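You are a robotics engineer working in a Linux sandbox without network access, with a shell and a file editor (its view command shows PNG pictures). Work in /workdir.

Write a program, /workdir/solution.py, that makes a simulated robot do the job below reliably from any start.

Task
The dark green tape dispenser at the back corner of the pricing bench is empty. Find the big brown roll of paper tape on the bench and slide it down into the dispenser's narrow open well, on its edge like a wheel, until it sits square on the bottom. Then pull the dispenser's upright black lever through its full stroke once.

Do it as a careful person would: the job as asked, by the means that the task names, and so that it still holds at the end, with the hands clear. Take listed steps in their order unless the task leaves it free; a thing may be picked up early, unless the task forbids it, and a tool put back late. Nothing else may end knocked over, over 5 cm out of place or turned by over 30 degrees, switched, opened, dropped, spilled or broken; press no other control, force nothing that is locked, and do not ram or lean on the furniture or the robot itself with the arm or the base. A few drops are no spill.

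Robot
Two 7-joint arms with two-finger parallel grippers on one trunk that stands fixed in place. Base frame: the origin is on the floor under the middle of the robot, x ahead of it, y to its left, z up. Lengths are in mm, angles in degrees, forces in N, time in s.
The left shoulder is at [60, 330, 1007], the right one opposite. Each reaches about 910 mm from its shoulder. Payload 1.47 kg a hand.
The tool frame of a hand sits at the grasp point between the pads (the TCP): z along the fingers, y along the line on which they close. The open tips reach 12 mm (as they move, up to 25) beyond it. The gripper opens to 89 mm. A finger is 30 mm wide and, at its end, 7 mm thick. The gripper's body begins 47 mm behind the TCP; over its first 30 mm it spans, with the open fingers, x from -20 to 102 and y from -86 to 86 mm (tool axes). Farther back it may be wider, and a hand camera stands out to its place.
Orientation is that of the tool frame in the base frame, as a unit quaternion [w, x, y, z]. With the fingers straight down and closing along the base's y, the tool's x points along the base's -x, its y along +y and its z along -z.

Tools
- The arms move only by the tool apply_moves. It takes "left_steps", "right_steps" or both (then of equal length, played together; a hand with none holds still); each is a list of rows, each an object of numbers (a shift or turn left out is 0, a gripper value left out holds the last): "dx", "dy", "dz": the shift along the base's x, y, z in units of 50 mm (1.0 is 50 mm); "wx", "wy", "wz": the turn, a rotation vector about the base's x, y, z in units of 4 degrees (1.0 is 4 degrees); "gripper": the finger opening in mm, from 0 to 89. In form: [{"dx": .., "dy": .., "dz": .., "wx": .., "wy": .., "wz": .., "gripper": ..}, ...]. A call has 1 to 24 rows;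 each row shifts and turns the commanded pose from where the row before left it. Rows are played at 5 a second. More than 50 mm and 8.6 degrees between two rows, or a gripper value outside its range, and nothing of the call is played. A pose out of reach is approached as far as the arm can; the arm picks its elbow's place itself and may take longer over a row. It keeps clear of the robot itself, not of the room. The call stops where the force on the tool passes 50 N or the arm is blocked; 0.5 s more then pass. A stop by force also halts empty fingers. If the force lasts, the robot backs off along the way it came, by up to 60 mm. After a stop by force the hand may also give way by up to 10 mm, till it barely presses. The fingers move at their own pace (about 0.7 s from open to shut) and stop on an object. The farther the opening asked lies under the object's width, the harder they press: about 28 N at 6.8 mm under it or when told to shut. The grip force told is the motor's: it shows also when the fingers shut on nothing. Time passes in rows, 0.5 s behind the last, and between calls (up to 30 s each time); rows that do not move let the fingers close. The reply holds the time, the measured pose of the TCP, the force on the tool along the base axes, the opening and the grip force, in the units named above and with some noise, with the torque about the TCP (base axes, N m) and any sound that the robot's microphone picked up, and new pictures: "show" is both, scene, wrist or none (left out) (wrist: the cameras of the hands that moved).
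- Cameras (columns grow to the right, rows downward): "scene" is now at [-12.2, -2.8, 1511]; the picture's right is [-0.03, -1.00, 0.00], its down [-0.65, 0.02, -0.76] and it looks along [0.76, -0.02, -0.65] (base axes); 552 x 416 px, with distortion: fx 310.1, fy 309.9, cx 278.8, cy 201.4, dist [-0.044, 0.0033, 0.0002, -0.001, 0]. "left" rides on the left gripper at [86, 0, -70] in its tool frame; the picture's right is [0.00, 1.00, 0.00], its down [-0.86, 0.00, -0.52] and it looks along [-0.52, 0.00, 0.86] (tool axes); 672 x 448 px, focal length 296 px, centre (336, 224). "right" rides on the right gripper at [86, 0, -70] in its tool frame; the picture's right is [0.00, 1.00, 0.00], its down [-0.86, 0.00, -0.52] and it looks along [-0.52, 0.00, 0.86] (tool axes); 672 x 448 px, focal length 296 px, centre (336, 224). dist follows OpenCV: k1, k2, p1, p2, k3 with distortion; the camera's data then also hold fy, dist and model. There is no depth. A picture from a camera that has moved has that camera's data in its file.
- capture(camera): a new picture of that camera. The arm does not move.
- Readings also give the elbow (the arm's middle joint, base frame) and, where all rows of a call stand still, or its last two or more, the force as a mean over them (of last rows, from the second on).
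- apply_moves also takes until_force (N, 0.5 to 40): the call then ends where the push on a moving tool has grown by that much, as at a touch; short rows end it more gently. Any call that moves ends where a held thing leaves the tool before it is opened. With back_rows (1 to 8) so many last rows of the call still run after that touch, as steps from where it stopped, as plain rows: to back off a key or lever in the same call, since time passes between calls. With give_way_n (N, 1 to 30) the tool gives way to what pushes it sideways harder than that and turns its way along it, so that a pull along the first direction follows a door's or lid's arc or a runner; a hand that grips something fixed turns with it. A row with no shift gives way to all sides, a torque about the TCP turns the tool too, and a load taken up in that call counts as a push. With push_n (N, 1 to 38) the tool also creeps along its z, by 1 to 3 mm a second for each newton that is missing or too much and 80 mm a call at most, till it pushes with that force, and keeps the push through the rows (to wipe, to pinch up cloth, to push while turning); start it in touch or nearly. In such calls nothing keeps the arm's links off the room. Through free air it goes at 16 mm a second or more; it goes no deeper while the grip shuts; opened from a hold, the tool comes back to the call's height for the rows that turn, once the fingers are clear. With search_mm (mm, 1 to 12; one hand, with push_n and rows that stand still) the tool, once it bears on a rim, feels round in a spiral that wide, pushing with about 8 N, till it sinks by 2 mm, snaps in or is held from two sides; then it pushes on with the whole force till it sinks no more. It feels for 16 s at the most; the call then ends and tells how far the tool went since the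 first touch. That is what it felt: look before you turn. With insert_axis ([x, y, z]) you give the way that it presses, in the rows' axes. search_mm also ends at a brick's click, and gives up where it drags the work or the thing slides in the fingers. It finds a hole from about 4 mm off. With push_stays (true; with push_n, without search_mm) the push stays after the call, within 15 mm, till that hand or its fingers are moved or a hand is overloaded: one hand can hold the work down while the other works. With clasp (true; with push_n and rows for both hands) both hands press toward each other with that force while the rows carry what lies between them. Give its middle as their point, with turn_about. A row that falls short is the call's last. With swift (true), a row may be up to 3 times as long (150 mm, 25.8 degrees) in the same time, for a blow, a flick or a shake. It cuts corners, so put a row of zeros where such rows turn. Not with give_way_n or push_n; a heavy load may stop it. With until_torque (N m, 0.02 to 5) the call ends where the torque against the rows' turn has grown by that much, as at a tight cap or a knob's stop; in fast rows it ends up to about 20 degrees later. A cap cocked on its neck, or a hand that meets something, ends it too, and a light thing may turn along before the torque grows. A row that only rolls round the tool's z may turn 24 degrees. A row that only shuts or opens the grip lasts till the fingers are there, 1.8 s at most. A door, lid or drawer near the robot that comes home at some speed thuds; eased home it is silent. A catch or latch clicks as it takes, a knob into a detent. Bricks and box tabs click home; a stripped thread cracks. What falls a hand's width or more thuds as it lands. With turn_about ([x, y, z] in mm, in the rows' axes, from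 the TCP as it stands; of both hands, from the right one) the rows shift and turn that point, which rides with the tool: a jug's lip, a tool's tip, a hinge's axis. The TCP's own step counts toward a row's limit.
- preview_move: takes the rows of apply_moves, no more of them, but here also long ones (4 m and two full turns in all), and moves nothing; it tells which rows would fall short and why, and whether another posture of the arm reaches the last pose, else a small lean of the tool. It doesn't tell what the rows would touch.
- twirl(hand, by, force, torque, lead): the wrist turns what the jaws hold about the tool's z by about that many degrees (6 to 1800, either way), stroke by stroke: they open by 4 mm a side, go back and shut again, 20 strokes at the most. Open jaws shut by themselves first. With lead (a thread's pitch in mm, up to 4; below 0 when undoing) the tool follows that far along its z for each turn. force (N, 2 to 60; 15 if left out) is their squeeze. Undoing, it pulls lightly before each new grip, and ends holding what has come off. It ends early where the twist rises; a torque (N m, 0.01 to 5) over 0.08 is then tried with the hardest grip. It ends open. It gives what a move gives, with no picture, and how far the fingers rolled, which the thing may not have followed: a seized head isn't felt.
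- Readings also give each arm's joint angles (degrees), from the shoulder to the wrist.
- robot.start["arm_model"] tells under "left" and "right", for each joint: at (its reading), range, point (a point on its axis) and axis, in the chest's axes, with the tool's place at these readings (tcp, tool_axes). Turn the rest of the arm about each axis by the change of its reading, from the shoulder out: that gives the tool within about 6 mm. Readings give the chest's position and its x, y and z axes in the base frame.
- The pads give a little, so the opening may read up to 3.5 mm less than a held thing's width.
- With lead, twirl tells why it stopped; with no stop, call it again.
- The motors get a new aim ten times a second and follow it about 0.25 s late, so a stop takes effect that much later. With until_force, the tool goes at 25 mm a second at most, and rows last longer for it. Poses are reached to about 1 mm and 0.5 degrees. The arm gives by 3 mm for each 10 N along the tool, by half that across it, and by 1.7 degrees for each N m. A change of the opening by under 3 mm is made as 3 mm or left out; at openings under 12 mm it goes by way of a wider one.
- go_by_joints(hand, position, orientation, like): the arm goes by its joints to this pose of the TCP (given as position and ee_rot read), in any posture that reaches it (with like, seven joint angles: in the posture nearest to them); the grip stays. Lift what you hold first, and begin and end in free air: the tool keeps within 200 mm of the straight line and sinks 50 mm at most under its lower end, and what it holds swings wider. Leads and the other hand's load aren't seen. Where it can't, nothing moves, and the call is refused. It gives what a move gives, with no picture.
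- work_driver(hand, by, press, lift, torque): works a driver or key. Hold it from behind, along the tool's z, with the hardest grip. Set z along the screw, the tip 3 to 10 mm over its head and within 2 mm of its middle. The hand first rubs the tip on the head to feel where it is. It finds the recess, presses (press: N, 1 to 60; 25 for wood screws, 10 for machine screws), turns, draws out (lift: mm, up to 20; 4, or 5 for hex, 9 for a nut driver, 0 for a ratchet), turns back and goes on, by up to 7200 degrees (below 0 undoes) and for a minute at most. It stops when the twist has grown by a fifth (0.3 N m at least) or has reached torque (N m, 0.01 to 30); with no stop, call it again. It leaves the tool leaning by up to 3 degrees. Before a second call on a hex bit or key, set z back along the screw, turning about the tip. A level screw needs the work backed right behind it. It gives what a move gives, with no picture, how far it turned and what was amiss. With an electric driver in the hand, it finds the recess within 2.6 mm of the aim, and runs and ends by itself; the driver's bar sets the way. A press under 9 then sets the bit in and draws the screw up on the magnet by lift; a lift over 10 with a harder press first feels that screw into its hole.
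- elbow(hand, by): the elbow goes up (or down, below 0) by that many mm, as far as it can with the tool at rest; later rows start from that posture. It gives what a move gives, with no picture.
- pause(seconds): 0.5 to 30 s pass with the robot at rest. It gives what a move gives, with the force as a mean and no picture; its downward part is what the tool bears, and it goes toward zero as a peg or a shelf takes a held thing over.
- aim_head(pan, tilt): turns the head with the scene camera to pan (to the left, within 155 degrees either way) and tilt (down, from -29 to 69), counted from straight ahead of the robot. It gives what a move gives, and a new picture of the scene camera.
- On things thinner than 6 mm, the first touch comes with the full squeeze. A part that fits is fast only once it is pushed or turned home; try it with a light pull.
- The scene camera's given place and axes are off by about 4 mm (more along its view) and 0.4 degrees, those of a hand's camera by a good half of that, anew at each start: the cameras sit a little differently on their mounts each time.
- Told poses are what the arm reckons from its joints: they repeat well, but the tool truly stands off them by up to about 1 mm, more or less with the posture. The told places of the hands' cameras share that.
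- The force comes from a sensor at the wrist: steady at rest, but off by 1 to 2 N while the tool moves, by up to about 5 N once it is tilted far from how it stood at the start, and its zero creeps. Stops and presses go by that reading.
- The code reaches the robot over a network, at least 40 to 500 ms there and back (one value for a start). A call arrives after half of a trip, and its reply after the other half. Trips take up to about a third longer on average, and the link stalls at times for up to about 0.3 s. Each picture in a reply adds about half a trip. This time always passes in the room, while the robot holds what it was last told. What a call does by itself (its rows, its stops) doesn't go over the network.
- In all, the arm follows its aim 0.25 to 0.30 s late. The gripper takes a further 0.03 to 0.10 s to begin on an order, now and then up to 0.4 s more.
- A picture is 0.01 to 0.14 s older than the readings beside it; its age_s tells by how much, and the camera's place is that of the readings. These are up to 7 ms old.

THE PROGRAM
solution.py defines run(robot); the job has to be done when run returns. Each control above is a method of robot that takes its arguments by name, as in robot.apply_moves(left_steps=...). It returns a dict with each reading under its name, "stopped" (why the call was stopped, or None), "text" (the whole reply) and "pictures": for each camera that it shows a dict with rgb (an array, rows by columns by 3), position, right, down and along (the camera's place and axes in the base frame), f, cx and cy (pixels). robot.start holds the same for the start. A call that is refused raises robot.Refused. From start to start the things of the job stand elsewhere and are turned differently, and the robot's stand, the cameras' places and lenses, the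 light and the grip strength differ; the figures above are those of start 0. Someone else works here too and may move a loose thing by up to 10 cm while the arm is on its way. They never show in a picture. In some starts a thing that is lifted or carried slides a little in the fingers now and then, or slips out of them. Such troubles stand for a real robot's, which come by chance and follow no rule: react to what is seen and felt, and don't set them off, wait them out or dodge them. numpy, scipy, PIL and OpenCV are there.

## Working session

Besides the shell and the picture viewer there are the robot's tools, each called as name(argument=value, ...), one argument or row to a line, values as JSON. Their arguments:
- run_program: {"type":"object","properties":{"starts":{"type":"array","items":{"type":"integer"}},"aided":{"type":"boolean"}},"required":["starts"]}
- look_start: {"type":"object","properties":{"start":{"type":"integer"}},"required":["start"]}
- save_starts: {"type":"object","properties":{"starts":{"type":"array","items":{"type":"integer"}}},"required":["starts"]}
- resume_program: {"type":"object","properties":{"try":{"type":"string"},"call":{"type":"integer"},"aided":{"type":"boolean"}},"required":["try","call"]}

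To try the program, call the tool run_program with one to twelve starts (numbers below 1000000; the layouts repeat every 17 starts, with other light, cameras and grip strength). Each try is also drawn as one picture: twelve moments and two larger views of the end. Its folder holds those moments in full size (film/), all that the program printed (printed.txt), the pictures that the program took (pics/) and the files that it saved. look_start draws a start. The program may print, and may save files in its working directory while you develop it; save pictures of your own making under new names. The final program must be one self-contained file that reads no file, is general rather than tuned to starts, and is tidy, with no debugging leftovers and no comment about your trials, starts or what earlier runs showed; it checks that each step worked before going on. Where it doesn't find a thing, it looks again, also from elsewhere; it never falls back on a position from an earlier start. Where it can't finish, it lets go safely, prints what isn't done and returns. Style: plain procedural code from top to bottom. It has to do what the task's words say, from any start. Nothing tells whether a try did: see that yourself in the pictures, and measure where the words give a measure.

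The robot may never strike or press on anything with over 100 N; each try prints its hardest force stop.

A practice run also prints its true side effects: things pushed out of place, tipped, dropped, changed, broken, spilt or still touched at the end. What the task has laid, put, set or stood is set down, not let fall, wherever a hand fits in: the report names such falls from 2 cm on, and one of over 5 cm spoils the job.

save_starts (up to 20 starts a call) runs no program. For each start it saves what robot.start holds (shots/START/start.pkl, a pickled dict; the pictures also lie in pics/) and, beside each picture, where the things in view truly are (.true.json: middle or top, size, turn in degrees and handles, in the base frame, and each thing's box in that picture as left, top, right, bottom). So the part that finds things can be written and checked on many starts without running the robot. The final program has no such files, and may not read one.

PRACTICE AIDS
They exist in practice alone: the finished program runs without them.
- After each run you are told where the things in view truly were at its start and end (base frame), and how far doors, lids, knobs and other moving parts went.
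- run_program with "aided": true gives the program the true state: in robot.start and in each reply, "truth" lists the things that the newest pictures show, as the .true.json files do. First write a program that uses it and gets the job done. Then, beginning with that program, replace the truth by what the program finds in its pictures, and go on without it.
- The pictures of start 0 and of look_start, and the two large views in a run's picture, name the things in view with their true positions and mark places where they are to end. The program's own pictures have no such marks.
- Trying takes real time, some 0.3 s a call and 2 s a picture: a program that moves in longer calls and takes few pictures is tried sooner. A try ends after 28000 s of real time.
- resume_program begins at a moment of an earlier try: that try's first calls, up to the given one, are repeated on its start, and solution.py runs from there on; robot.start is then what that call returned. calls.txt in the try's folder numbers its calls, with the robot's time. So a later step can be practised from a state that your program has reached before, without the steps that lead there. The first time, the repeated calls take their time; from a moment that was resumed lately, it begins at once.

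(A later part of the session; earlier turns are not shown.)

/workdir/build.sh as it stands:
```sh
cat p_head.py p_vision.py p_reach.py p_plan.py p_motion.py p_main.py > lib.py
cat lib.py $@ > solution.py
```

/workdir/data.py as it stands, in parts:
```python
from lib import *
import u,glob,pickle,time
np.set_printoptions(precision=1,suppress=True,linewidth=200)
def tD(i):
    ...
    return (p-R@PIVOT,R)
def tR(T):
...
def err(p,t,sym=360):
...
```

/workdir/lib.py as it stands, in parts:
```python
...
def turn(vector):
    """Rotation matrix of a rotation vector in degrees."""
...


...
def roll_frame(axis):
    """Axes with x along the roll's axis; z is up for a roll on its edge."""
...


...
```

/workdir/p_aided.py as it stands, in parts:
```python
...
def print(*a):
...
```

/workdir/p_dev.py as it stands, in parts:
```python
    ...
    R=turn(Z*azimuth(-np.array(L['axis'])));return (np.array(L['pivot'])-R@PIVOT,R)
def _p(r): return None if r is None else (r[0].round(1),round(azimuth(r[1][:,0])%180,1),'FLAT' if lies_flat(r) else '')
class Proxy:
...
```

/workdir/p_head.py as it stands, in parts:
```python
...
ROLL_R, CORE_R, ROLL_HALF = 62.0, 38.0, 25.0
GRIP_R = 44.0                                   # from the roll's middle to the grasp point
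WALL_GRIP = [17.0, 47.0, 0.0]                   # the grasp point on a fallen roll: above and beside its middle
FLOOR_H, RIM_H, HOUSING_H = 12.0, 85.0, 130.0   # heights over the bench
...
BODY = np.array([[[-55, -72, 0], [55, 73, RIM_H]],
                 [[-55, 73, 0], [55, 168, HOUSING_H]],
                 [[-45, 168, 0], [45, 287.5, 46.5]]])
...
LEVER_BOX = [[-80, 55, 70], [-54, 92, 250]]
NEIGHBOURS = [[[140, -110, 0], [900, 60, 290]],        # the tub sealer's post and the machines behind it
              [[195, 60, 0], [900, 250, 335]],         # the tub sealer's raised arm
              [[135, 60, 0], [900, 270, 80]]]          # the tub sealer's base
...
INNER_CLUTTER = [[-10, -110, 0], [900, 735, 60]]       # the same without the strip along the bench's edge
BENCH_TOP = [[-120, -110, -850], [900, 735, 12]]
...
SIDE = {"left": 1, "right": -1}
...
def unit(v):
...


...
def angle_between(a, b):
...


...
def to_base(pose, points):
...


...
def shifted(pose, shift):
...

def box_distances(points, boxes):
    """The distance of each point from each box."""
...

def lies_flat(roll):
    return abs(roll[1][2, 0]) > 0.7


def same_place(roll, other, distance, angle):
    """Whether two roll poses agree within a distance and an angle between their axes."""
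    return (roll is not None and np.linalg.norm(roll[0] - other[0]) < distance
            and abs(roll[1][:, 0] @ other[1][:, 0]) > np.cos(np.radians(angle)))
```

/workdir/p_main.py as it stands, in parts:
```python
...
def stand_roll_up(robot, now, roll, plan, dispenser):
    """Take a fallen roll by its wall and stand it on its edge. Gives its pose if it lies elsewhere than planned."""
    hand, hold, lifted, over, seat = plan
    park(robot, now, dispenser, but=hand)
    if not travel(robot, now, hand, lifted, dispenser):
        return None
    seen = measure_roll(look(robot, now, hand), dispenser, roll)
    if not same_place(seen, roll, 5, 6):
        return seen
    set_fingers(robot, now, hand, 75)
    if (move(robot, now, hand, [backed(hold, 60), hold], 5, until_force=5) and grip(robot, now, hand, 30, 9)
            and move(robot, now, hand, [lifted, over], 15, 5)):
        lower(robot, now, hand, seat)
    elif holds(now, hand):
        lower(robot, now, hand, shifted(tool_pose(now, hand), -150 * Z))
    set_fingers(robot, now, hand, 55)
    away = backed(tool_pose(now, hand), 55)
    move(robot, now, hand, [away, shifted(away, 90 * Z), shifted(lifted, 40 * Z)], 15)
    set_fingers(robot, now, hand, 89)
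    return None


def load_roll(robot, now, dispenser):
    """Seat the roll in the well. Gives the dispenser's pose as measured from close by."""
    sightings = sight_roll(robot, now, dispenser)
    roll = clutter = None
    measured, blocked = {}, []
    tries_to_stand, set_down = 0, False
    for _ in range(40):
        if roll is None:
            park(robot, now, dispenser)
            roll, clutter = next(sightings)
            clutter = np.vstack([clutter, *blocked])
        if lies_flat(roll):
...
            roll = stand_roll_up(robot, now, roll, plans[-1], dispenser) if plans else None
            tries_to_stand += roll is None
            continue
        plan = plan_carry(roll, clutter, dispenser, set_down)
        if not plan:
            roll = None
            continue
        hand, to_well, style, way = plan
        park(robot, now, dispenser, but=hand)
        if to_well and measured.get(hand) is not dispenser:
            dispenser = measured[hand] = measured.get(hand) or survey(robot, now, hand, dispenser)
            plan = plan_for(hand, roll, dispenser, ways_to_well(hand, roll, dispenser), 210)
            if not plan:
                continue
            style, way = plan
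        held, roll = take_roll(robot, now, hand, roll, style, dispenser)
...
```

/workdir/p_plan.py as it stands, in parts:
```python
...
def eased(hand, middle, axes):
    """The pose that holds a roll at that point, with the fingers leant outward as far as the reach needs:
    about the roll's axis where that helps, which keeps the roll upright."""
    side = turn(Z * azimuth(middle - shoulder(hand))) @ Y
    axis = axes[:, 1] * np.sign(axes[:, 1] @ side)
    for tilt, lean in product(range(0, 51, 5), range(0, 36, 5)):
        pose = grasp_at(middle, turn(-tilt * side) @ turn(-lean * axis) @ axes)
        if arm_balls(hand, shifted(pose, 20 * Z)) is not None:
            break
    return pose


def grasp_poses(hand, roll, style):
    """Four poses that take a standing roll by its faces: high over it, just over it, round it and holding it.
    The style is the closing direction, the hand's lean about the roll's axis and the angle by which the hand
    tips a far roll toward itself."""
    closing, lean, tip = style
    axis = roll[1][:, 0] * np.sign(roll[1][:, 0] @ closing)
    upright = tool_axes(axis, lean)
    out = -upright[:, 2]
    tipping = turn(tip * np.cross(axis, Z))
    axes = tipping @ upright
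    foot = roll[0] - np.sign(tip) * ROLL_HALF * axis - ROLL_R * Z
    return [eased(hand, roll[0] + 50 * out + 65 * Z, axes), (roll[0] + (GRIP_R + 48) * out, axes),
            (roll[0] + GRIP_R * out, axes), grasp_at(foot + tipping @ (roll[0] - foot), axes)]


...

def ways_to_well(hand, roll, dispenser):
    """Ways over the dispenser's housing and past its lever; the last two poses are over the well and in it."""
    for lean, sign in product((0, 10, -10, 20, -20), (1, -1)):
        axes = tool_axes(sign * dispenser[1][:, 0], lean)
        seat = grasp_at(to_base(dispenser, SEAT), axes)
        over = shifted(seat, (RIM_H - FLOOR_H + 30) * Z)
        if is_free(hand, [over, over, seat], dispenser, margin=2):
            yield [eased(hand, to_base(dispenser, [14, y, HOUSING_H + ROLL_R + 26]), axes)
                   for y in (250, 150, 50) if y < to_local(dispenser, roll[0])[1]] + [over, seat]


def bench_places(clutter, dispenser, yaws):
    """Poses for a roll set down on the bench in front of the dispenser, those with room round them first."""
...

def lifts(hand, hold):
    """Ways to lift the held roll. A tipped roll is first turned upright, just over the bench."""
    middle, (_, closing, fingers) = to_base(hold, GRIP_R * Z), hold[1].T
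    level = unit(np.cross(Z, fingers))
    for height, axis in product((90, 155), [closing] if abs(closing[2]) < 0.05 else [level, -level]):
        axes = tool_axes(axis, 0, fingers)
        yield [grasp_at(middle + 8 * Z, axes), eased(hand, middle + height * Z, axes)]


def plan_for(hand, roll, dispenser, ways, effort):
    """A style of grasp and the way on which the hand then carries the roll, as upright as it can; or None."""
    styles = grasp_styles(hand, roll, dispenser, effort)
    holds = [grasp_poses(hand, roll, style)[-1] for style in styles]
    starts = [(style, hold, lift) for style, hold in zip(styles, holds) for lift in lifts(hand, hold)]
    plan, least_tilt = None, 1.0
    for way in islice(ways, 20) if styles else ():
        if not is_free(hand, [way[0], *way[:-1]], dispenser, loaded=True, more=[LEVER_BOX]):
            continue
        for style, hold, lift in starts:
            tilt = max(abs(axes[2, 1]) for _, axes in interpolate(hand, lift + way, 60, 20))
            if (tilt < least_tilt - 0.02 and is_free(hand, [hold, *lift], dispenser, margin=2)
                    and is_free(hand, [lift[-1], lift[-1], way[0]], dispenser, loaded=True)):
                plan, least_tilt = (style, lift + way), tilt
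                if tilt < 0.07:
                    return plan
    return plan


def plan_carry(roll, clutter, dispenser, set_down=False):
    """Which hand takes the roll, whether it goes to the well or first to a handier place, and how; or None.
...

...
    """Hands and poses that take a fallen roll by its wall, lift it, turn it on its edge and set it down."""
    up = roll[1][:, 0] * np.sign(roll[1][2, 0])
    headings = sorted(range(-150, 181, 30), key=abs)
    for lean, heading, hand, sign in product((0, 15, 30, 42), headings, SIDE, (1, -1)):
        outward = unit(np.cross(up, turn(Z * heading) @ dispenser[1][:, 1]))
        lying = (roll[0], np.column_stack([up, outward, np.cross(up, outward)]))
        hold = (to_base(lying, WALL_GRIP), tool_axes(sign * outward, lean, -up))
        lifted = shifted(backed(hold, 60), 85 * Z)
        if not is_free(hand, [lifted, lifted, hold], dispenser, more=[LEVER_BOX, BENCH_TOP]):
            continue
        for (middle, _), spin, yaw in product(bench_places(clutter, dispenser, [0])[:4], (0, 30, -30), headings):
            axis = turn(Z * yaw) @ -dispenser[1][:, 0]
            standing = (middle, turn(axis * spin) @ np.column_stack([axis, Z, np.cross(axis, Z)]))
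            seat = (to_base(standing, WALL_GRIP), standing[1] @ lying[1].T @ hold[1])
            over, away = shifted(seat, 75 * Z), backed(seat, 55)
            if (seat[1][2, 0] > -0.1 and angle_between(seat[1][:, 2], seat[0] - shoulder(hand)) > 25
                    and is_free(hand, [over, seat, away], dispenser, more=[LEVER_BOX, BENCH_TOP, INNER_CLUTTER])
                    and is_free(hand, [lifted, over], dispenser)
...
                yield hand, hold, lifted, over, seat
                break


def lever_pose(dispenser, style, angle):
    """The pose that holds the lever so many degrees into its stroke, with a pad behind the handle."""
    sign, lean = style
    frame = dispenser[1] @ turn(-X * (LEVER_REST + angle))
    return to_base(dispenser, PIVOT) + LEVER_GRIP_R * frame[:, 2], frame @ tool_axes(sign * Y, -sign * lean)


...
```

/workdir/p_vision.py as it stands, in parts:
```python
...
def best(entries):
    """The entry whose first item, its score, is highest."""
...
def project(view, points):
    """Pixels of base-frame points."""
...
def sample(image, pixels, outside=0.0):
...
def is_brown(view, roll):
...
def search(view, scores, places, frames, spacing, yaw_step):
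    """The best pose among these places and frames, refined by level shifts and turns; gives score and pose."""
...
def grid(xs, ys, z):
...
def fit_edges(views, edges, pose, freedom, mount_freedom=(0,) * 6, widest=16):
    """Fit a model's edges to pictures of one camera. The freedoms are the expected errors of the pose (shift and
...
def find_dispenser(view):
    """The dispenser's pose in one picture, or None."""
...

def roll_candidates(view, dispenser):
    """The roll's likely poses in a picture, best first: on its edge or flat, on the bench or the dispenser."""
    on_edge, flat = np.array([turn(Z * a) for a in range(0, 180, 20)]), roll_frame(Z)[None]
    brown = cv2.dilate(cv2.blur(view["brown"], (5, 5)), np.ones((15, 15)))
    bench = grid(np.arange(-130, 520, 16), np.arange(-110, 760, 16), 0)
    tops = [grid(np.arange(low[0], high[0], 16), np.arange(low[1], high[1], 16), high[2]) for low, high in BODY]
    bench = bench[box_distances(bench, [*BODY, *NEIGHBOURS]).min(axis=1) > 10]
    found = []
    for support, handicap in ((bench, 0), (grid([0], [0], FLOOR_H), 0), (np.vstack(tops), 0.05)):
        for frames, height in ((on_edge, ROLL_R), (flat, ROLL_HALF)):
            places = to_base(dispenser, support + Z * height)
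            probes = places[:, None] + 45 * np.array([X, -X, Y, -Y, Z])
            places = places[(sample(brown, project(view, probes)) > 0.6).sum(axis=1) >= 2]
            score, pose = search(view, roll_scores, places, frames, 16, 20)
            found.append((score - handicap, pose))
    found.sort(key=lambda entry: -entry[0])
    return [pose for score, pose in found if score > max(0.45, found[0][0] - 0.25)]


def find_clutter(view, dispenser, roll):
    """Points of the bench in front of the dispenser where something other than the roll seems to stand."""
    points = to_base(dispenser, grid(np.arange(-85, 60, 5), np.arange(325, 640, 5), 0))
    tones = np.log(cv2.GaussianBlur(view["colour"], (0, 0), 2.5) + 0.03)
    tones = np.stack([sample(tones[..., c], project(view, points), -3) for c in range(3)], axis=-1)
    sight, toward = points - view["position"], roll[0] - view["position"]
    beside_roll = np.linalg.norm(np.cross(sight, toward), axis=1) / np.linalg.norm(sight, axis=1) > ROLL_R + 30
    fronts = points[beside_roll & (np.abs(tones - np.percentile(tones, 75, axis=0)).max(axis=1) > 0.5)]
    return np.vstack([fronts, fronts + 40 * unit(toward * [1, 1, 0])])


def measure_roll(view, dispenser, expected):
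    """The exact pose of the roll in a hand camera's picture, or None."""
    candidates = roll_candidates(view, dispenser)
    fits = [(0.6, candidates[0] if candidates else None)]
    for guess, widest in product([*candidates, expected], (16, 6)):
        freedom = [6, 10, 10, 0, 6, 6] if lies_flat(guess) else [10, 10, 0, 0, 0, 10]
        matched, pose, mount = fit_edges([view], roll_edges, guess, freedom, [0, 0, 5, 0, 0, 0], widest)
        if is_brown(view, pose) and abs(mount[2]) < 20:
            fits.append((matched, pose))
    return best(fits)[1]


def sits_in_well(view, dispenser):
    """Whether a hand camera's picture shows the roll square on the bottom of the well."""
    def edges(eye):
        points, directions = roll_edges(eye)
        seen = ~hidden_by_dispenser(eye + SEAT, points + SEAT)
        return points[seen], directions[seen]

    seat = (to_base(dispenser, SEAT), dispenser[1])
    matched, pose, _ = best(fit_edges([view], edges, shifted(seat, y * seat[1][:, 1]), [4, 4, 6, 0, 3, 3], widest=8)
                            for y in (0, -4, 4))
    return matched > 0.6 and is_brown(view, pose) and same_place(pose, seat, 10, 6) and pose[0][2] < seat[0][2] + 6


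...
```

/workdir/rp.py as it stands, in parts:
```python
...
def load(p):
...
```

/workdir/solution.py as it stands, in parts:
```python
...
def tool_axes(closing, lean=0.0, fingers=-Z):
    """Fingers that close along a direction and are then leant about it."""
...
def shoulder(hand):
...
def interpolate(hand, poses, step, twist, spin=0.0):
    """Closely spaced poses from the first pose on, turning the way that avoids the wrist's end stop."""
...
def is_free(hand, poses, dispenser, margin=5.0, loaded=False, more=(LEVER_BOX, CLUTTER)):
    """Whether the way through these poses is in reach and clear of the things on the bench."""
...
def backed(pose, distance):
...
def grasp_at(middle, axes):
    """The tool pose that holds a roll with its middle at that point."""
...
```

run_program(
  starts=[5004,5006,5007,5008,5010,5011,5012,77703,77709,77715,77722,77723],
)

```text
start 5004: the program ran to its end; ended at 149 s after 67 calls; force stops 0; side effects: none; picture: runs/016_start5004/film.png
truly, at the start (base frame, mm): kraft tape roll middle [338.0, 435.0, 912.0], turned -5.0 degrees; tape dispenser lever middle [358.0, -63.0, 1040.0], turned to -0.0 degrees (shut 0.0, open 60.0); cabbage pickle tub middle [498.0, 260.0, 880.0], turned 180.0 degrees; tub sealer press lever middle [680.0, -23.0, 1068.0], turned to -0.0 degrees (shut 0.0, open 35.0); tub sealer power switch middle [567.0, -60.0, 871.0], turned to -25.0 degrees (shut -25.0, open 25.0)
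truly, at the end (base frame, mm): kraft tape roll middle [425.0, -142.0, 924.0], turned 0.0 degrees; tape dispenser lever middle [358.0, -63.0, 1040.0], turned to -0.0 degrees (shut 0.0, open 60.0); thermometer read key middle [440.0, 495.0, 881.0], slid to -0.0 (shut 0.0, open 3.0); infrared thermometer middle [440.0, 477.0, 864.0], turned 180.0 degrees; cabbage pickle tub middle [498.0, 260.0, 880.0], turned 180.0 degrees
truly, parts that move: tape dispenser lever turns from 0 (shut) to 60 (open) degrees: -0 at the start, -0 to 60 on the way, -0 at the end; tub sealer press lever turns from 0 (shut) to 35 (open) degrees: -0 at the start, -0 to -0 on the way, -0 at the end; tub sealer power switch turns from -25 (shut) to 25 (open) degrees: -25 at the start, -25 to -25 on the way, -25 at the end; thermometer read key slides from 0 (shut) to 3 (open) mm: -0 at the start, -0 to -0 on the way, -0 at the end; tub sealer carriage slides from 0 (shut) to 120 (open) mm: 0 at the start, 0 to 0 on the way, 0 at the end
Done: the roll sits in the well and the lever went through its stroke once.

start 5006: the program ran to its end; ended at 158 s after 85 calls; force stops 0; side effects: none; picture: runs/016_start5006/film.png
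truly, at the start (base frame, mm): kraft tape roll middle [351.0, 469.0, 912.0], turned -32.0 degrees; tape dispenser lever middle [358.0, -63.0, 1040.0], turned to -0.0 degrees (shut 0.0, open 60.0); tub sealer press lever middle [680.0, -23.0, 1068.0], turned to -0.0 degrees (shut 0.0, open 35.0); tub sealer power switch middle [567.0, -60.0, 871.0], turned to -25.0 degrees (shut -25.0, open 25.0); cabbage pickle tub middle [560.0, 294.0, 880.0], turned -180.0 degrees; thermometer read key middle [440.0, 495.0, 881.0], slid to -0.0 (shut 0.0, open 3.0)
truly, at the end (base frame, mm): kraft tape roll middle [426.0, -133.0, 923.0], turned 0.0 degrees; tape dispenser lever middle [358.0, -63.0, 1040.0], turned to -0.0 degrees (shut 0.0, open 60.0); thermometer read key middle [440.0, 495.0, 881.0], slid to -0.0 (shut 0.0, open 3.0); infrared thermometer middle [440.0, 477.0, 864.0], turned -180.0 degrees
truly, parts that move: tape dispenser lever turns from 0 (shut) to 60 (open) degrees: -0 at the start, -0 to 60 on the way, -0 at the end; tub sealer press lever turns from 0 (shut) to 35 (open) degrees: -0 at the start, -0 to -0 on the way, -0 at the end; tub sealer power switch turns from -25 (shut) to 25 (open) degrees: -25 at the start, -25 to -25 on the way, -25 at the end; thermometer read key slides from 0 (shut) to 3 (open) mm: -0 at the start, -0 to -0 on the way, -0 at the end; tub sealer carriage slides from 0 (shut) to 120 (open) mm: 0 at the start, 0 to 0 on the way, 0 at the end
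The roll slipped out of the fingers; looking for it.
Done: the roll sits in the well and the lever went through its stroke once.

start 5007: the program ran to its end; ended at 271 s after 153 calls; force stops 0; side effects: none; picture: runs/016_start5007/film.png
truly, at the start (base frame, mm): kraft tape roll middle [700.0, 288.0, 912.0], turned 42.0 degrees; tape dispenser lever middle [508.0, -213.0, 1040.0], turned to -0.0 degrees (shut 0.0, open 60.0)
truly, at the end (base frame, mm): kraft tape roll middle [576.0, -285.0, 924.0], turned 0.0 degrees; tape dispenser lever middle [508.0, -213.0, 1040.0], turned to -0.0 degrees (shut 0.0, open 60.0); thermometer read key middle [578.0, 355.0, 881.0], slid to -0.0 (shut 0.0, open 3.0)
truly, parts that move: tape dispenser lever turns from 0 (shut) to 60 (open) degrees: -0 at the start, -0 to 60 on the way, -0 at the end; thermometer read key slides from 0 (shut) to 3 (open) mm: -0 at the start, -0 to -0 on the way, -0 at the end; pricing bench fourth bay top drawer slides from 0 (shut) to 336 (open) mm: 0 at the start, 0 to 0 on the way, 0 at the end; tub sealer press lever turns from 0 (shut) to 35 (open) degrees: -0 at the start, -0 to -0 on the way, -0 at the end; tub sealer carriage slides from 0 (shut) to 120 (open) mm: 0 at the start, 0 to 0 on the way, 0 at the end; tub sealer power switch turns from -25 (shut) to 25 (open) degrees: -25 at the start, -25 to -25 on the way, -25 at the end
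The roll slipped out of the fingers; looking for it.
The roll slipped out of the fingers; looking for it.
The roll slipped out of the fingers; looking for it.
The roll slipped out of the fingers; looking for it.
Done: the roll sits in the well and the lever went through its stroke once.

start 5008: the program ran to its end; ended at 159 s after 87 calls; force stops 0; side effects: none; picture: runs/016_start5008/film.png
truly, at the start (base frame, mm): kraft tape roll middle [699.0, 298.0, 912.0], turned 67.0 degrees; tape dispenser lever middle [508.0, -213.0, 1040.0], turned to -0.0 degrees (shut 0.0, open 60.0); cabbage pickle tub middle [641.0, 110.0, 880.0], turned 180.0 degrees
truly, at the end (base frame, mm): kraft tape roll middle [575.0, -287.0, 923.0], turned 180.0 degrees; tape dispenser lever middle [508.0, -213.0, 1040.0], turned to -0.0 degrees (shut 0.0, open 60.0)
truly, parts that move: tape dispenser lever turns from 0 (shut) to 60 (open) degrees: -0 at the start, -0 to 60 on the way, -0 at the end; thermometer read key slides from 0 (shut) to 3 (open) mm: -0 at the start, -0 to -0 on the way, -0 at the end; pricing bench fourth bay top drawer slides from 0 (shut) to 336 (open) mm: 0 at the start, 0 to 0 on the way, 0 at the end; tub sealer press lever turns from 0 (shut) to 35 (open) degrees: -0 at the start, -0 to -0 on the way, -0 at the end; tub sealer carriage slides from 0 (shut) to 120 (open) mm: 0 at the start, 0 to 0 on the way, 0 at the end; tub sealer power switch turns from -25 (shut) to 25 (open) degrees: -25 at the start, -25 to -25 on the way, -25 at the end
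Done: the roll sits in the well and the lever went through its stroke once.

start 5010: the program ran to its end; ended at 153 s after 83 calls; force stops 0; side effects: none; picture: runs/016_start5010/film.png
truly, at the start (base frame, mm): kraft tape roll middle [383.0, 358.0, 912.0], turned 20.0 degrees; tape dispenser lever middle [408.0, -13.0, 1040.0], turned to -0.0 degrees (shut 0.0, open 60.0); cabbage pickle tub middle [512.0, 310.0, 880.0], turned 180.0 degrees; tub sealer press lever middle [730.0, 27.0, 1068.0], turned to -0.0 degrees (shut 0.0, open 35.0)
truly, at the end (base frame, mm): kraft tape roll middle [475.0, -89.0, 923.0], turned 0.0 degrees; tape dispenser lever middle [408.0, -13.0, 1040.0], turned to -0.0 degrees (shut 0.0, open 60.0); thermometer read key middle [490.0, 545.0, 881.0], slid to -0.0 (shut 0.0, open 3.0); infrared thermometer middle [490.0, 527.0, 864.0], turned 180.0 degrees; cabbage pickle tub middle [512.0, 310.0, 880.0], turned 180.0 degrees
truly, parts that move: tape dispenser lever turns from 0 (shut) to 60 (open) degrees: -0 at the start, -0 to 60 on the way, -0 at the end; tub sealer press lever turns from 0 (shut) to 35 (open) degrees: -0 at the start, -0 to -0 on the way, -0 at the end; thermometer read key slides from 0 (shut) to 3 (open) mm: -0 at the start, -0 to -0 on the way, -0 at the end; tub sealer carriage slides from 0 (shut) to 120 (open) mm: 0 at the start, 0 to 0 on the way, 0 at the end; tub sealer power switch turns from -25 (shut) to 25 (open) degrees: -25 at the start, -25 to -25 on the way, -25 at the end
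The roll slipped out of the fingers; looking for it.
Done: the roll sits in the well and the lever went through its stroke once.

start 5011: the program ran to its end; ended at 131 s after 67 calls; force stops 0; side effects: none; picture: runs/016_start5011/film.png
truly, at the start (base frame, mm): kraft tape roll middle [447.0, 338.0, 912.0], turned 33.0 degrees; tape dispenser lever middle [408.0, -13.0, 1040.0], turned to -0.0 degrees (shut 0.0, open 60.0)
truly, at the end (base frame, mm): kraft tape roll middle [473.0, -92.0, 924.0], turned 1.0 degrees; tape dispenser lever middle [408.0, -13.0, 1040.0], turned to -0.0 degrees (shut 0.0, open 60.0); thermometer read key middle [490.0, 545.0, 881.0], slid to -0.0 (shut 0.0, open 3.0); infrared thermometer middle [490.0, 527.0, 864.0], turned -180.0 degrees
truly, parts that move: tape dispenser lever turns from 0 (shut) to 60 (open) degrees: -0 at the start, -0 to 60 on the way, -0 at the end; thermometer read key slides from 0 (shut) to 3 (open) mm: -0 at the start, -0 to -0 on the way, -0 at the end; tub sealer press lever turns from 0 (shut) to 35 (open) degrees: -0 at the start, -0 to -0 on the way, -0 at the end; tub sealer power switch turns from -25 (shut) to 25 (open) degrees: -25 at the start, -25 to -25 on the way, -25 at the end; tub sealer carriage slides from 0 (shut) to 120 (open) mm: 0 at the start, 0 to 0 on the way, 0 at the end
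Done: the roll sits in the well and the lever went through its stroke once.

start 5012: the program ran to its end; ended at 144 s after 71 calls; force stops 0; side effects: none; picture: runs/016_start5012/film.png
truly, at the start (base frame, mm): kraft tape roll middle [399.0, 336.0, 912.0], turned 102.0 degrees; tape dispenser lever middle [408.0, -13.0, 1040.0], turned to -0.0 degrees (shut 0.0, open 60.0); tub sealer press lever middle [730.0, 27.0, 1068.0], turned to -0.0 degrees (shut 0.0, open 35.0)
truly, at the end (base frame, mm): kraft tape roll middle [474.0, -83.0, 924.0], turned 180.0 degrees; tape dispenser lever middle [408.0, -13.0, 1040.0], turned to -0.0 degrees (shut 0.0, open 60.0); thermometer read key middle [490.0, 545.0, 881.0], slid to -0.0 (shut 0.0, open 3.0); infrared thermometer middle [490.0, 527.0, 864.0], turned 180.0 degrees
truly, parts that move: tape dispenser lever turns from 0 (shut) to 60 (open) degrees: -0 at the start, -0 to 60 on the way, -0 at the end; tub sealer press lever turns from 0 (shut) to 35 (open) degrees: -0 at the start, -0 to -0 on the way, -0 at the end; thermometer read key slides from 0 (shut) to 3 (open) mm: -0 at the start, -0 to -0 on the way, -0 at the end; tub sealer power switch turns from -25 (shut) to 25 (open) degrees: -25 at the start, -25 to -25 on the way, -25 at the end; tub sealer carriage slides from 0 (shut) to 120 (open) mm: 0 at the start, 0 to 0 on the way, 0 at the end
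Done: the roll sits in the well and the lever went through its stroke once.

start 77703: the program ran to its end; ended at 140 s after 71 calls; force stops 0; side effects: none; picture: runs/016_start77703/film.png
truly, at the start (base frame, mm): kraft tape roll middle [447.0, 338.0, 912.0], turned 33.0 degrees; tape dispenser lever middle [408.0, -13.0, 1040.0], turned to -0.0 degrees (shut 0.0, open 60.0); tub sealer press lever middle [730.0, 27.0, 1068.0], turned to -0.0 degrees (shut 0.0, open 35.0); tub sealer power switch middle [617.0, -10.0, 871.0], turned to -25.0 degrees (shut -25.0, open 25.0); cabbage pickle tub middle [610.0, 344.0, 880.0], turned 180.0 degrees
truly, at the end (base frame, mm): kraft tape roll middle [476.0, -92.0, 924.0], turned 0.0 degrees; tape dispenser lever middle [408.0, -13.0, 1040.0], turned to -0.0 degrees (shut 0.0, open 60.0); thermometer read key middle [490.0, 545.0, 881.0], slid to -0.0 (shut 0.0, open 3.0); infrared thermometer middle [490.0, 527.0, 864.0], turned 180.0 degrees
truly, parts that move: tape dispenser lever turns from 0 (shut) to 60 (open) degrees: -0 at the start, -0 to 60 on the way, -0 at the end; tub sealer press lever turns from 0 (shut) to 35 (open) degrees: -0 at the start, -0 to -0 on the way, -0 at the end; tub sealer power switch turns from -25 (shut) to 25 (open) degrees: -25 at the start, -25 to -25 on the way, -25 at the end; thermometer read key slides from 0 (shut) to 3 (open) mm: -0 at the start, -0 to -0 on the way, -0 at the end; tub sealer carriage slides from 0 (shut) to 120 (open) mm: 0 at the start, 0 to 0 on the way, 0 at the end
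Done: the roll sits in the well and the lever went through its stroke once.

start 77709: the program ran to its end; ended at 425 s after 173 calls; force stops 0; side effects: none; picture: runs/016_start77709/film.png
truly, at the start (base frame, mm): kraft tape roll middle [868.0, 178.0, 912.0], turned 125.0 degrees; tape dispenser lever middle [562.0, -156.0, 1040.0], turned to -0.0 degrees (shut 0.0, open 60.0)
truly, at the end (base frame, mm): kraft tape roll middle [812.0, 39.0, 914.0], turned 142.0 degrees; tape dispenser roll well top [557.0, -256.0, 862.0], turned 135.0 degrees; tape dispenser lever middle [562.0, -156.0, 1040.0], turned to -0.0 degrees (shut 0.0, open 60.0); cabbage pickle tub middle [860.0, 3.0, 880.0], turned 135.0 degrees; radish pickle tub middle [936.0, -73.0, 880.0], turned 135.0 degrees; infrared thermometer middle [1002.0, 168.0, 864.0], turned 135.0 degrees; thermometer read key middle [1015.0, 180.0, 881.0], slid to -0.0 (shut 0.0, open 3.0); cucumber pickle tub middle [1013.0, -151.0, 880.0], turned 135.0 degrees; tub sealer power switch middle [712.0, -302.0, 871.0], turned to -25.0 degrees (shut -25.0, open 25.0); tub sealer press lever middle [818.0, -356.0, 1068.0], turned to -0.0 degrees (shut 0.0, open 35.0); tub sealer carriage middle [837.0, -337.0, 903.0], slid to 0.0 (shut 0.0, open 120.0)
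truly, parts that move: tape dispenser lever turns from 0 (shut) to 60 (open) degrees: -0 at the start, -0 to -0 on the way, -0 at the end; pricing bench fourth bay top drawer slides from 0 (shut) to 336 (open) mm: 0 at the start, 0 to 0 on the way, 0 at the end; thermometer read key slides from 0 (shut) to 3 (open) mm: -0 at the start, -0 to -0 on the way, -0 at the end; tub sealer power switch turns from -25 (shut) to 25 (open) degrees: -25 at the start, -25 to -25 on the way, -25 at the end; tub sealer press lever turns from 0 (shut) to 35 (open) degrees: -0 at the start, -0 to -0 on the way, -0 at the end; tub sealer carriage slides from 0 (shut) to 120 (open) mm: 0 at the start, 0 to 0 on the way, 0 at the end
The roll slipped out of the fingers; looking for it.
Not done: loading the roll and pulling the lever (the roll could not be seated in the well).

start 77715: the program ran to its end; ended at 142 s after 68 calls; force stops 0; side effects: none; picture: runs/016_start77715/film.png
truly, at the start (base frame, mm): kraft tape roll middle [351.0, 469.0, 912.0], turned -32.0 degrees; tape dispenser roll well top [425.0, -138.0, 862.0], turned 180.0 degrees; tape dispenser lever middle [358.0, -63.0, 1040.0], turned to -0.0 degrees (shut 0.0, open 60.0); tub sealer press lever middle [680.0, -23.0, 1068.0], turned to -0.0 degrees (shut 0.0, open 35.0); tub sealer power switch middle [567.0, -60.0, 871.0], turned to -25.0 degrees (shut -25.0, open 25.0); tub sealer carriage middle [680.0, 3.0, 903.0], slid to 0.0 (shut 0.0, open 120.0)
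truly, at the end (base frame, mm): kraft tape roll middle [426.0, -133.0, 924.0], turned 0.0 degrees; tape dispenser lever middle [358.0, -63.0, 1040.0], turned to -0.0 degrees (shut 0.0, open 60.0); thermometer read key middle [440.0, 495.0, 881.0], slid to -0.0 (shut 0.0, open 3.0); infrared thermometer middle [440.0, 477.0, 864.0], turned 180.0 degrees
truly, parts that move: tape dispenser lever turns from 0 (shut) to 60 (open) degrees: -0 at the start, -0 to 60 on the way, -0 at the end; tub sealer press lever turns from 0 (shut) to 35 (open) degrees: -0 at the start, -0 to -0 on the way, -0 at the end; tub sealer power switch turns from -25 (shut) to 25 (open) degrees: -25 at the start, -25 to -25 on the way, -25 at the end; tub sealer carriage slides from 0 (shut) to 120 (open) mm: 0 at the start, 0 to 0 on the way, 0 at the end; thermometer read key slides from 0 (shut) to 3 (open) mm: -0 at the start, -0 to -0 on the way, -0 at the end
Done: the roll sits in the well and the lever went through its stroke once.

start 77722: the program ran to its end; ended at 160 s after 81 calls; force stops 0; side effects: none; picture: runs/016_start77722/film.png
truly, at the start (base frame, mm): kraft tape roll middle [398.0, 101.0, 912.0], turned 1.0 degrees; tape dispenser lever middle [408.0, -63.0, 1040.0], turned to -0.0 degrees (shut 0.0, open 60.0); tub sealer press lever middle [730.0, -23.0, 1068.0], turned to -0.0 degrees (shut 0.0, open 35.0); cabbage pickle tub middle [583.0, 260.0, 880.0], turned 180.0 degrees
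truly, at the end (base frame, mm): kraft tape roll middle [473.0, -142.0, 924.0], turned 0.0 degrees; tape dispenser lever middle [408.0, -63.0, 1040.0], turned to -0.0 degrees (shut 0.0, open 60.0); thermometer read key middle [490.0, 495.0, 881.0], slid to -0.0 (shut 0.0, open 3.0); infrared thermometer middle [490.0, 477.0, 864.0], turned 180.0 degrees
truly, parts that move: tape dispenser lever turns from 0 (shut) to 60 (open) degrees: -0 at the start, -0 to 60 on the way, -0 at the end; tub sealer press lever turns from 0 (shut) to 35 (open) degrees: -0 at the start, -0 to -0 on the way, -0 at the end; thermometer read key slides from 0 (shut) to 3 (open) mm: -0 at the start, -0 to -0 on the way, -0 at the end; tub sealer power switch turns from -25 (shut) to 25 (open) degrees: -25 at the start, -25 to -25 on the way, -25 at the end; tub sealer carriage slides from 0 (shut) to 120 (open) mm: 0 at the start, 0 to 0 on the way, 0 at the end
Done: the roll sits in the well and the lever went through its stroke once.

start 77723: the program ran to its end; ended at 335 s after 171 calls; force stops 0; side effects: none; picture: runs/016_start77723/film.png
truly, at the start (base frame, mm): kraft tape roll middle [770.0, 183.0, 912.0], turned -9.0 degrees; tape dispenser lever middle [492.0, -86.0, 1040.0], turned to -0.0 degrees (shut 0.0, open 60.0); tub sealer press lever middle [747.0, -285.0, 1068.0], turned to -0.0 degrees (shut 0.0, open 35.0); tub sealer power switch middle [641.0, -231.0, 871.0], turned to -25.0 degrees (shut -25.0, open 25.0)
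truly, at the end (base frame, mm): kraft tape roll middle [487.0, -187.0, 924.0], turned -45.0 degrees; tape dispenser lever middle [492.0, -86.0, 1040.0], turned to -0.0 degrees (shut 0.0, open 60.0)
truly, parts that move: tape dispenser lever turns from 0 (shut) to 60 (open) degrees: -0 at the start, -0 to 60 on the way, -0 at the end; tub sealer press lever turns from 0 (shut) to 35 (open) degrees: -0 at the start, -0 to -0 on the way, -0 at the end; tub sealer power switch turns from -25 (shut) to 25 (open) degrees: -25 at the start, -25 to -25 on the way, -25 at the end; thermometer read key slides from 0 (shut) to 3 (open) mm: -0 at the start, -0 to -0 on the way, -0 at the end; pricing bench fourth bay top drawer slides from 0 (shut) to 336 (open) mm: 0 at the start, 0 to 0 on the way, 0 at the end; tub sealer carriage slides from 0 (shut) to 120 (open) mm: 0 at the start, 0 to 0 on the way, 0 at the end
The roll slipped out of the fingers; looking for it.
The roll slipped out of the fingers; looking for it.
The roll slipped out of the fingers; looking for it.
The roll slipped out of the fingers; looking for it.
The roll slipped out of the fingers; looking for it.
Done: the roll sits in the well and the lever went through its stroke once.
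```

```bash
cd /workdir && cat > t19.py <<'E'
from rp import *
from tp import tD
R='runs/016_start77709/pics/'
P=sorted(p for p in glob.glob(R+'*.png') if '/000_' not in p)
D=find_dispenser(load([p for p in P if 'scene' in p][1]));print(D[0],len(P))
roll=(np.array([812,39,914.]),roll_frame(turn(Z*142)@X))
H=[p for p in P if 'scene' not in p]
for p in H[3:16]:
    v=load(p);r=measure_roll(v,D,roll);print(p[-13:-4],v['position'].round(),r and (r[0].round(),r[1][:,0].round(2)))
    if r: roll=r
ims=[cv2.resize(load(p)['rgb'],(504,336)) for p in (H[4],H[-2],H[-1])]
Image.fromarray(np.hstack(ims)).save('z.png')
E
python t19.py | sed 's/array//g'
```

```text
[ 560.3 -255.7  850. ] 50
/037_left [ 792.   68. 1158.] (([816.,  34., 912.]), ([0.5, 0.9, 0. ]))
/041_left [ 810.   39. 1162.] (([824.,  46., 875.]), ([0., 0., 1.]))
/044_left [ 820.   95. 1132.] (([816.,  38., 912.]), ([0.1, 1. , 0. ]))
/048_left [ 808.   40. 1162.] (([807.,  49., 912.]), ([-0.7,  0.7,  0. ]))
053_right [ 601. -344. 1212.] (([831.,  25., 912.]), ([-0.8,  0.6,  0. ]))
057_right [ 690. -218. 1212.] None
061_right [ 563. -128. 1213.] None
065_right [ 760.   78. 1150.] (([816.,  40., 912.]), ([-1. ,  0.1,  0. ]))
/072_left [ 802.   79. 1132.] (([821.,  41., 912.]), ([0.8, 0.6, 0. ]))
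/075_left [ 803.   27. 1162.] (([808.,  47., 912.]), ([-0.7,  0.7,  0. ]))
/079_left [ 819.   97. 1132.] (([815.,  36., 912.]), ([0.2, 1. , 0. ]))
/082_left [ 807.   38. 1162.] (([832.,  42., 912.]), ([0.9, 0.3, 0. ]))
/086_left [ 801.  121. 1144.] (([817.,  43., 875.]), ([0., 0., 1.]))
```

View /workdir/z.png

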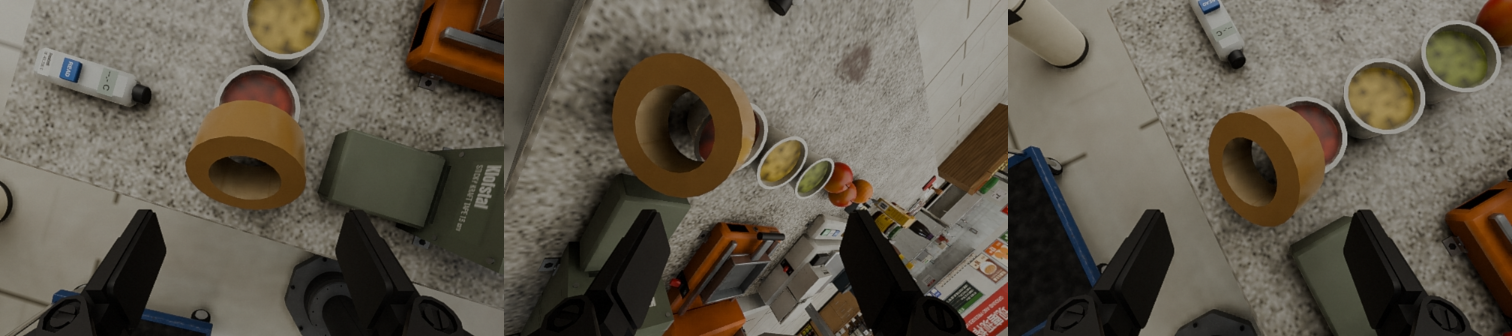

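```bash
cd /workdir && python - <<'E'
def sub(f,a,b,new):
    s=open(f).read();i=s.index(a);j=s.index(b,i);open(f,'w').write(s[:i]+new+s[j:])
def rep(f,a,b):
    s=open(f).read();assert s.count(a)==1,(f,a,s.count(a));open(f,'w').write(s.replace(a,b))

sub('p_head.py','def lies_flat','def same_place','''def rise(v):
    return 90 - angle_between(v, Z)


def tilt(roll):
    """0 degrees for a roll on its edge, 90 for one that lies flat."""
    return abs(rise(roll[1][:, 0]))


''')

sub('p_vision.py','def roll_candidates','def find_clutter','''def roll_candidates(view, dispenser):
    """The roll's likely poses in a picture, best first: on its edge, flat or leaning, on the bench or the dispenser."""
    brown = cv2.dilate(cv2.blur(view["brown"], (5, 5)), np.ones((15, 15)))
    bench = grid(np.arange(-130, 520, 16), np.arange(-110, 760, 16), 0)
    bench = bench[box_distances(bench, [*BODY, *NEIGHBOURS]).min(axis=1) > 0]
    well = grid([0], [0], FLOOR_H)
    tops = np.vstack([grid(np.arange(x0, x1, 16), np.arange(y0, y1, 16), top) for (x0, y0, _), (x1, y1, top) in BODY])
    found = []
    for support, angle, handicap in ((bench, 0, 0), (bench, 90, 0), (well, 0, 0), (tops, 0, 0.05), (tops, 90, 0.05),
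                                     (bench, 22, 0.15), (bench, 44, 0.15), (bench, 66, 0.15)):
        frame = turn(-Y * angle)
        yaws = range(0, {0: 180, 90: 20}.get(angle, 360), 20)
        places = to_base(dispenser, support + Z * (frame[2] @ [ROLL_HALF, 0, ROLL_R]))
        probes = places[:, None] + 45 * np.array([X, -X, Y, -Y, Z])
        places = places[(sample(brown, project(view, probes)) > 0.6).sum(axis=1) >= 2]
        for half in np.array_split(yaws, 2 if 0 < angle < 90 else 1):
            score, pose = search(view, roll_scores, places, np.array([turn(Z * a) @ frame for a in half]), 16, 20)
            found.append((score - handicap, pose))
    found.sort(key=lambda entry: -entry[0])
    return [pose for score, pose in found if score > max(0.45, found[0][0] - 0.25)]


''')

sub('p_vision.py','def measure_roll','def sits_in_well','''def measure_roll(view, dispenser, expected):
    """The exact pose of the roll in a hand camera's picture, or None."""
    candidates = roll_candidates(view, dispenser)
    fits = [(0.6, candidates[0] if candidates else None)]
    for guess, widest, upright in product([*candidates, expected], (16, 6), (True, False)):
        if upright and tilt(guess) > 1:
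            continue
        freedom = ([10, 10, 0, 0, 0, 10], [0, 0, 5, 0, 0, 0]) if upright else ([8, 10, 10, 0, 8, 8], [0] * 6)
        matched, pose, mount = fit_edges([view], roll_edges, guess, *freedom, widest)
        if is_brown(view, pose) and abs(mount[2]) < 20:
            fits.append((matched - (0 if upright else 0.07), pose))
    return best(fits)[1]


''')

sub('p_plan.py','def grasp_poses','def ways_to_well','''def rocked(middle, axes, angle):
    """A roll's middle and the axes of the tool on it after it rocks on its rims so that its axis rises that much."""
    level = unit(axes[:, 1] * [1, 1, 0])
    hinge, rim = np.cross(level, Z), ROLL_HALF * level
    before, after = (turn(a * hinge) @ (np.sign(a) * rim + ROLL_R * Z) - np.sign(a) * rim
                     for a in (rise(axes[:, 1]), rise(axes[:, 1]) + angle))
    return middle - before + after, turn(angle * hinge) @ axes


def grasp_poses(hand, roll, style):
    """Four poses that take a standing roll by its faces: high over it, just over it, round it and holding it.
    The style is the closing direction, the hand's lean about the roll's axis and the angle by which the hand
    tips a far roll toward itself or a leaning roll off its prop."""
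    closing, lean, tip = style
    axis = roll[1][:, 0] * np.sign(roll[1][:, 0] @ closing)
    square = tool_axes(axis, lean, -roll_frame(axis)[:, 2])
    out = -square[:, 2]
    middle, axes = rocked(roll[0], square, tip)
    return [eased(hand, roll[0] + 50 * out + 65 * Z, axes), (roll[0] + (GRIP_R + 48) * out, axes),
            (roll[0] + GRIP_R * out, axes), grasp_at(middle, axes)]


def grasp_styles(hand, roll, dispenser, effort):
    """The styles in which the hand can take the roll, plainest first, up to an effort in degrees of lean."""
    away = roll[1][:, 0] * (1 if roll[1][:, 0] @ (-Z if tilt(roll) > 6 else roll[0] - shoulder(hand)) > 0 else -1)
    choices = sorted((abs(lean) + 5 * tip, lean, tip) for lean in range(-70, 71, 10) for tip in (0, 11, 17, 24, 32))
    styles = ((sign * away, lean, sign * tip) for cost, lean, tip in choices if cost <= effort for sign in (1, -1))
    return list(islice((style for style in styles
                        if is_free(hand, grasp_poses(hand, roll, style), dispenser, margin=2)), 6))


''')

sub('p_plan.py','def lifts','def plan_for','''def lifts(hand, roll, hold):
    """Ways to lift the held roll. If tipped, it is first rocked upright or turned so about the fingers, low down."""
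    middle, (_, closing, fingers) = to_base(hold, GRIP_R * Z), hold[1].T
    uprights = [(8, *rocked(middle, hold[1], -rise(closing)))]
    if abs(rise(closing)) > 3:
        level = unit(np.cross(Z, fingers))
        uprights += [(65 if tilt(roll) > 6 else 8, middle, tool_axes(axis, 0, fingers)) for axis in (level, -level)]
    for high, (low, middle, axes) in product((90, 155), uprights):
        yield [grasp_at(middle + low * Z, axes), eased(hand, middle + high * Z, axes)]


''')
rep('p_plan.py','for lift in lifts(hand, hold)]','for lift in lifts(hand, roll, hold)]')
rep('p_plan.py','''    plan, least_tilt = None, 1.0''','''    plan, least_slant = None, 90''')
rep('p_plan.py','''            tilt = max(abs(axes[2, 1]) for _, axes in interpolate(hand, lift + way, 60, 20))
            if (tilt < least_tilt - 0.02 and''','''            slant = max(abs(rise(axes[:, 1])) for _, axes in interpolate(hand, lift + way, 60, 20))
            if (slant < least_slant - 1 and''')
rep('p_plan.py','''                plan, least_tilt = (style, lift + way), tilt
                if tilt < 0.07:''','''                plan, least_slant = (style, lift + way), slant
                if slant < 4:''')
rep('p_plan.py','''    for tilt, lean in product(range(0, 51, 5), range(0, 36, 5)):
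        pose = grasp_at(middle, turn(-tilt * side)''','''    for slant, lean in product(range(0, 51, 5), range(0, 36, 5)):
        pose = grasp_at(middle, turn(-slant * side)''')

sub('p_plan.py','def plans_to_stand_up','def lever_pose','''def plans_to_stand_up(roll, clutter, dispenser):
    """Hands and poses that take the roll by its wall, lift it, turn it on its edge and set it down."""
    face = roll[1][:, 0] * np.sign(roll[1][:, 0] @ (Z - 0.2 * X))
    top = unit(np.cross(np.cross(face, Z - 0.1 * dispenser[1][:, 0]), face))
    headings = sorted(range(-150, 181, 30), key=abs)
    low_things = [LEVER_BOX, BENCH_TOP, INNER_CLUTTER]
    for lean, heading, hand, sign in product((0, 15, 30, 42), headings, SIDE, (1, -1)):
        outward = turn(face * heading) @ top
        lying = (roll[0], np.column_stack([face, outward, np.cross(face, outward)]))
        hold = (to_base(lying, WALL_GRIP), tool_axes(sign * outward, lean, -face))
        lifted = shifted(backed(hold, 60), 85 * Z)
        if not (is_free(hand, [lifted, lifted, backed(hold, 60)], dispenser, more=low_things)
                and is_free(hand, [lifted, hold], dispenser, more=[LEVER_BOX, BENCH_TOP])):
            continue
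        for (middle, _), spin, yaw in product(bench_places(clutter, dispenser, [0])[:4], (0, 30, -30), headings):
            axis = turn(Z * yaw) @ -dispenser[1][:, 0]
            standing = (middle, turn(axis * spin) @ np.column_stack([axis, Z, np.cross(axis, Z)]))
            seat = (to_base(standing, WALL_GRIP), standing[1] @ lying[1].T @ hold[1])
            over, away = shifted(seat, 75 * Z), backed(seat, 55)
            if (seat[1][2, 0] > -0.1 and angle_between(seat[1][:, 2], seat[0] - shoulder(hand)) > 25
                    and is_free(hand, [over, seat, away], dispenser, more=low_things)
                    and is_free(hand, [lifted, over], dispenser)
                    and plan_carry((middle, roll_frame(axis)), clutter, dispenser, set_down=True)):
                yield hand, hold, lifted, over, seat
                break


''')

sub('p_main.py','        if lies_flat(roll):','        hand, to_well, style, way = plan','''        plan = plan_carry(roll, clutter, dispenser, set_down) if tilt(roll) < 30 else None
        if not plan:
            plans = list(islice(plans_to_stand_up(roll, clutter, dispenser), 1 + tries_to_stand % 4))
            if plans:
                roll = stand_roll_up(robot, now, roll, plans[-1], dispenser)
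                tries_to_stand += roll is None
                continue
            plan = plan_carry(roll, clutter, dispenser) if 30 <= tilt(roll) < 55 else None
        if not plan:
            roll = None
            continue
''')
rep('p_main.py','for _ in range(40):','for _ in range(60):')
rep('p_main.py','"""Take a fallen roll by its wall and stand it on its edge.','"""Take the roll by its wall and stand it on its edge.')
rep('p_head.py','# the grasp point on a fallen roll: above and beside its middle',"# the grasp point on the roll's wall, from the roll's middle")
rep('p_dev.py',"'FLAT' if lies_flat(r) else ''","round(tilt(r)) or ''")
E
sh build.sh; awk 'length>120' solution.py
sed -i 's/r and (r\[0\].round(),r\[1\]\[:,0\].round(2)))/r and (r[0].round(),r[1][:,0].round(2),round(tilt(r))))/; s/H\[3:16\]/H[3:22]/' t19.py; time python t19.py | sed 's/array//g'; cat t12.py | head -30
```

```text
[ 560.3 -255.7  850. ] 50
/037_left [ 792.   68. 1158.] (([813.,  41., 915.]), ([-0.6,  0.5,  0.6]), 40)
/041_left [ 810.   39. 1162.] (([812.,  41., 915.]), ([-0.6,  0.5,  0.6]), 39)
/044_left [ 820.   95. 1132.] (([811.,  41., 916.]), ([-0.6,  0.5,  0.6]), 39)
/048_left [ 808.   40. 1162.] (([812.,  41., 915.]), ([-0.6,  0.5,  0.6]), 39)
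053_right [ 601. -344. 1212.] (([831.,  25., 912.]), ([-0.8,  0.6,  0. ]), 0)
057_right [ 690. -218. 1212.] None
061_right [ 563. -128. 1213.] None
065_right [ 760.   78. 1150.] (([812.,  39., 911.]), ([-0.6,  0.5,  0.6]), 39)
/072_left [ 802.   79. 1132.] (([811.,  41., 916.]), ([-0.6,  0.5,  0.6]), 39)
/075_left [ 803.   27. 1162.] (([812.,  41., 915.]), ([-0.6,  0.5,  0.6]), 39)
/079_left [ 819.   97. 1132.] (([811.,  41., 916.]), ([-0.6,  0.5,  0.6]), 39)
/082_left [ 807.   38. 1162.] (([812.,  41., 915.]), ([-0.6,  0.5,  0.6]), 39)
/086_left [ 801.  121. 1144.] (([813.,  41., 916.]), ([-0.6,  0.5,  0.6]), 39)
/089_left [ 793.   33. 1163.] (([811.,  41., 915.]), ([-0.6,  0.5,  0.6]), 39)
094_right [ 761.   78. 1147.] (([813.,  39., 911.]), ([-0.6,  0.5,  0.6]), 39)
/101_left [ 814.   91. 1132.] (([811.,  41., 916.]), ([-0.6,  0.5,  0.6]), 39)
/104_left [ 805.   33. 1162.] (([812.,  41., 915.]), ([-0.6,  0.5,  0.6]), 39)
/108_left [ 802.  120. 1144.] (([813.,  41., 916.]), ([-0.6,  0.5,  0.6]), 39)
/111_left [ 653.   14. 1064.] (([810.,  37., 915.]), ([-0.6,  0.5,  0.6]), 39)
from data import *
import sys,re
from multiprocessing import Pool
def job(f):
    L=pickle.load(open(f,'rb'));out=[];M={}
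    for line in open(f.replace('log.pkl','dbg.txt')):
        if ' survey ' in line: M[line.split()[2]]=np.array(re.findall(r'\[([^\]]*)\]',line)[-1].split(),float)
    for k,l in enumerate(L):
        if l.get('tag')!='measure_roll' or not l['truth']: continue
        t=tR(l['truth'])
        if not t: continue
        v=remounted(prepared(l['pic']),M.get(l['cam'],np.zeros(6)));t0=time.time();r=measure_roll(v,*l['args'])
        e=err(r,t,180);o=err(l['out'],t,180)
        out.append((f.split('/')[1],k,e,o,r and lies_flat(r),t[0][2],r and r[1][:,0].round(2) if t[0][2]<900 else '',round(time.time()-t0,1)))
    return out
with Pool(2) as P: R=sum(P.map(job,sorted(glob.glob(f'runs/{sys.argv[1]}/log.pkl'))),[])
print(len(R),np.mean([r[-1] for r in R]))
for r in R:
    if r[2] is None or np.linalg.norm(r[2][:3])>4.5 or abs(r[2][3])>2 or r[5]<900: print(*r)
real	0m15.009s
user	0m15.013s
sys	0m0.180s
```

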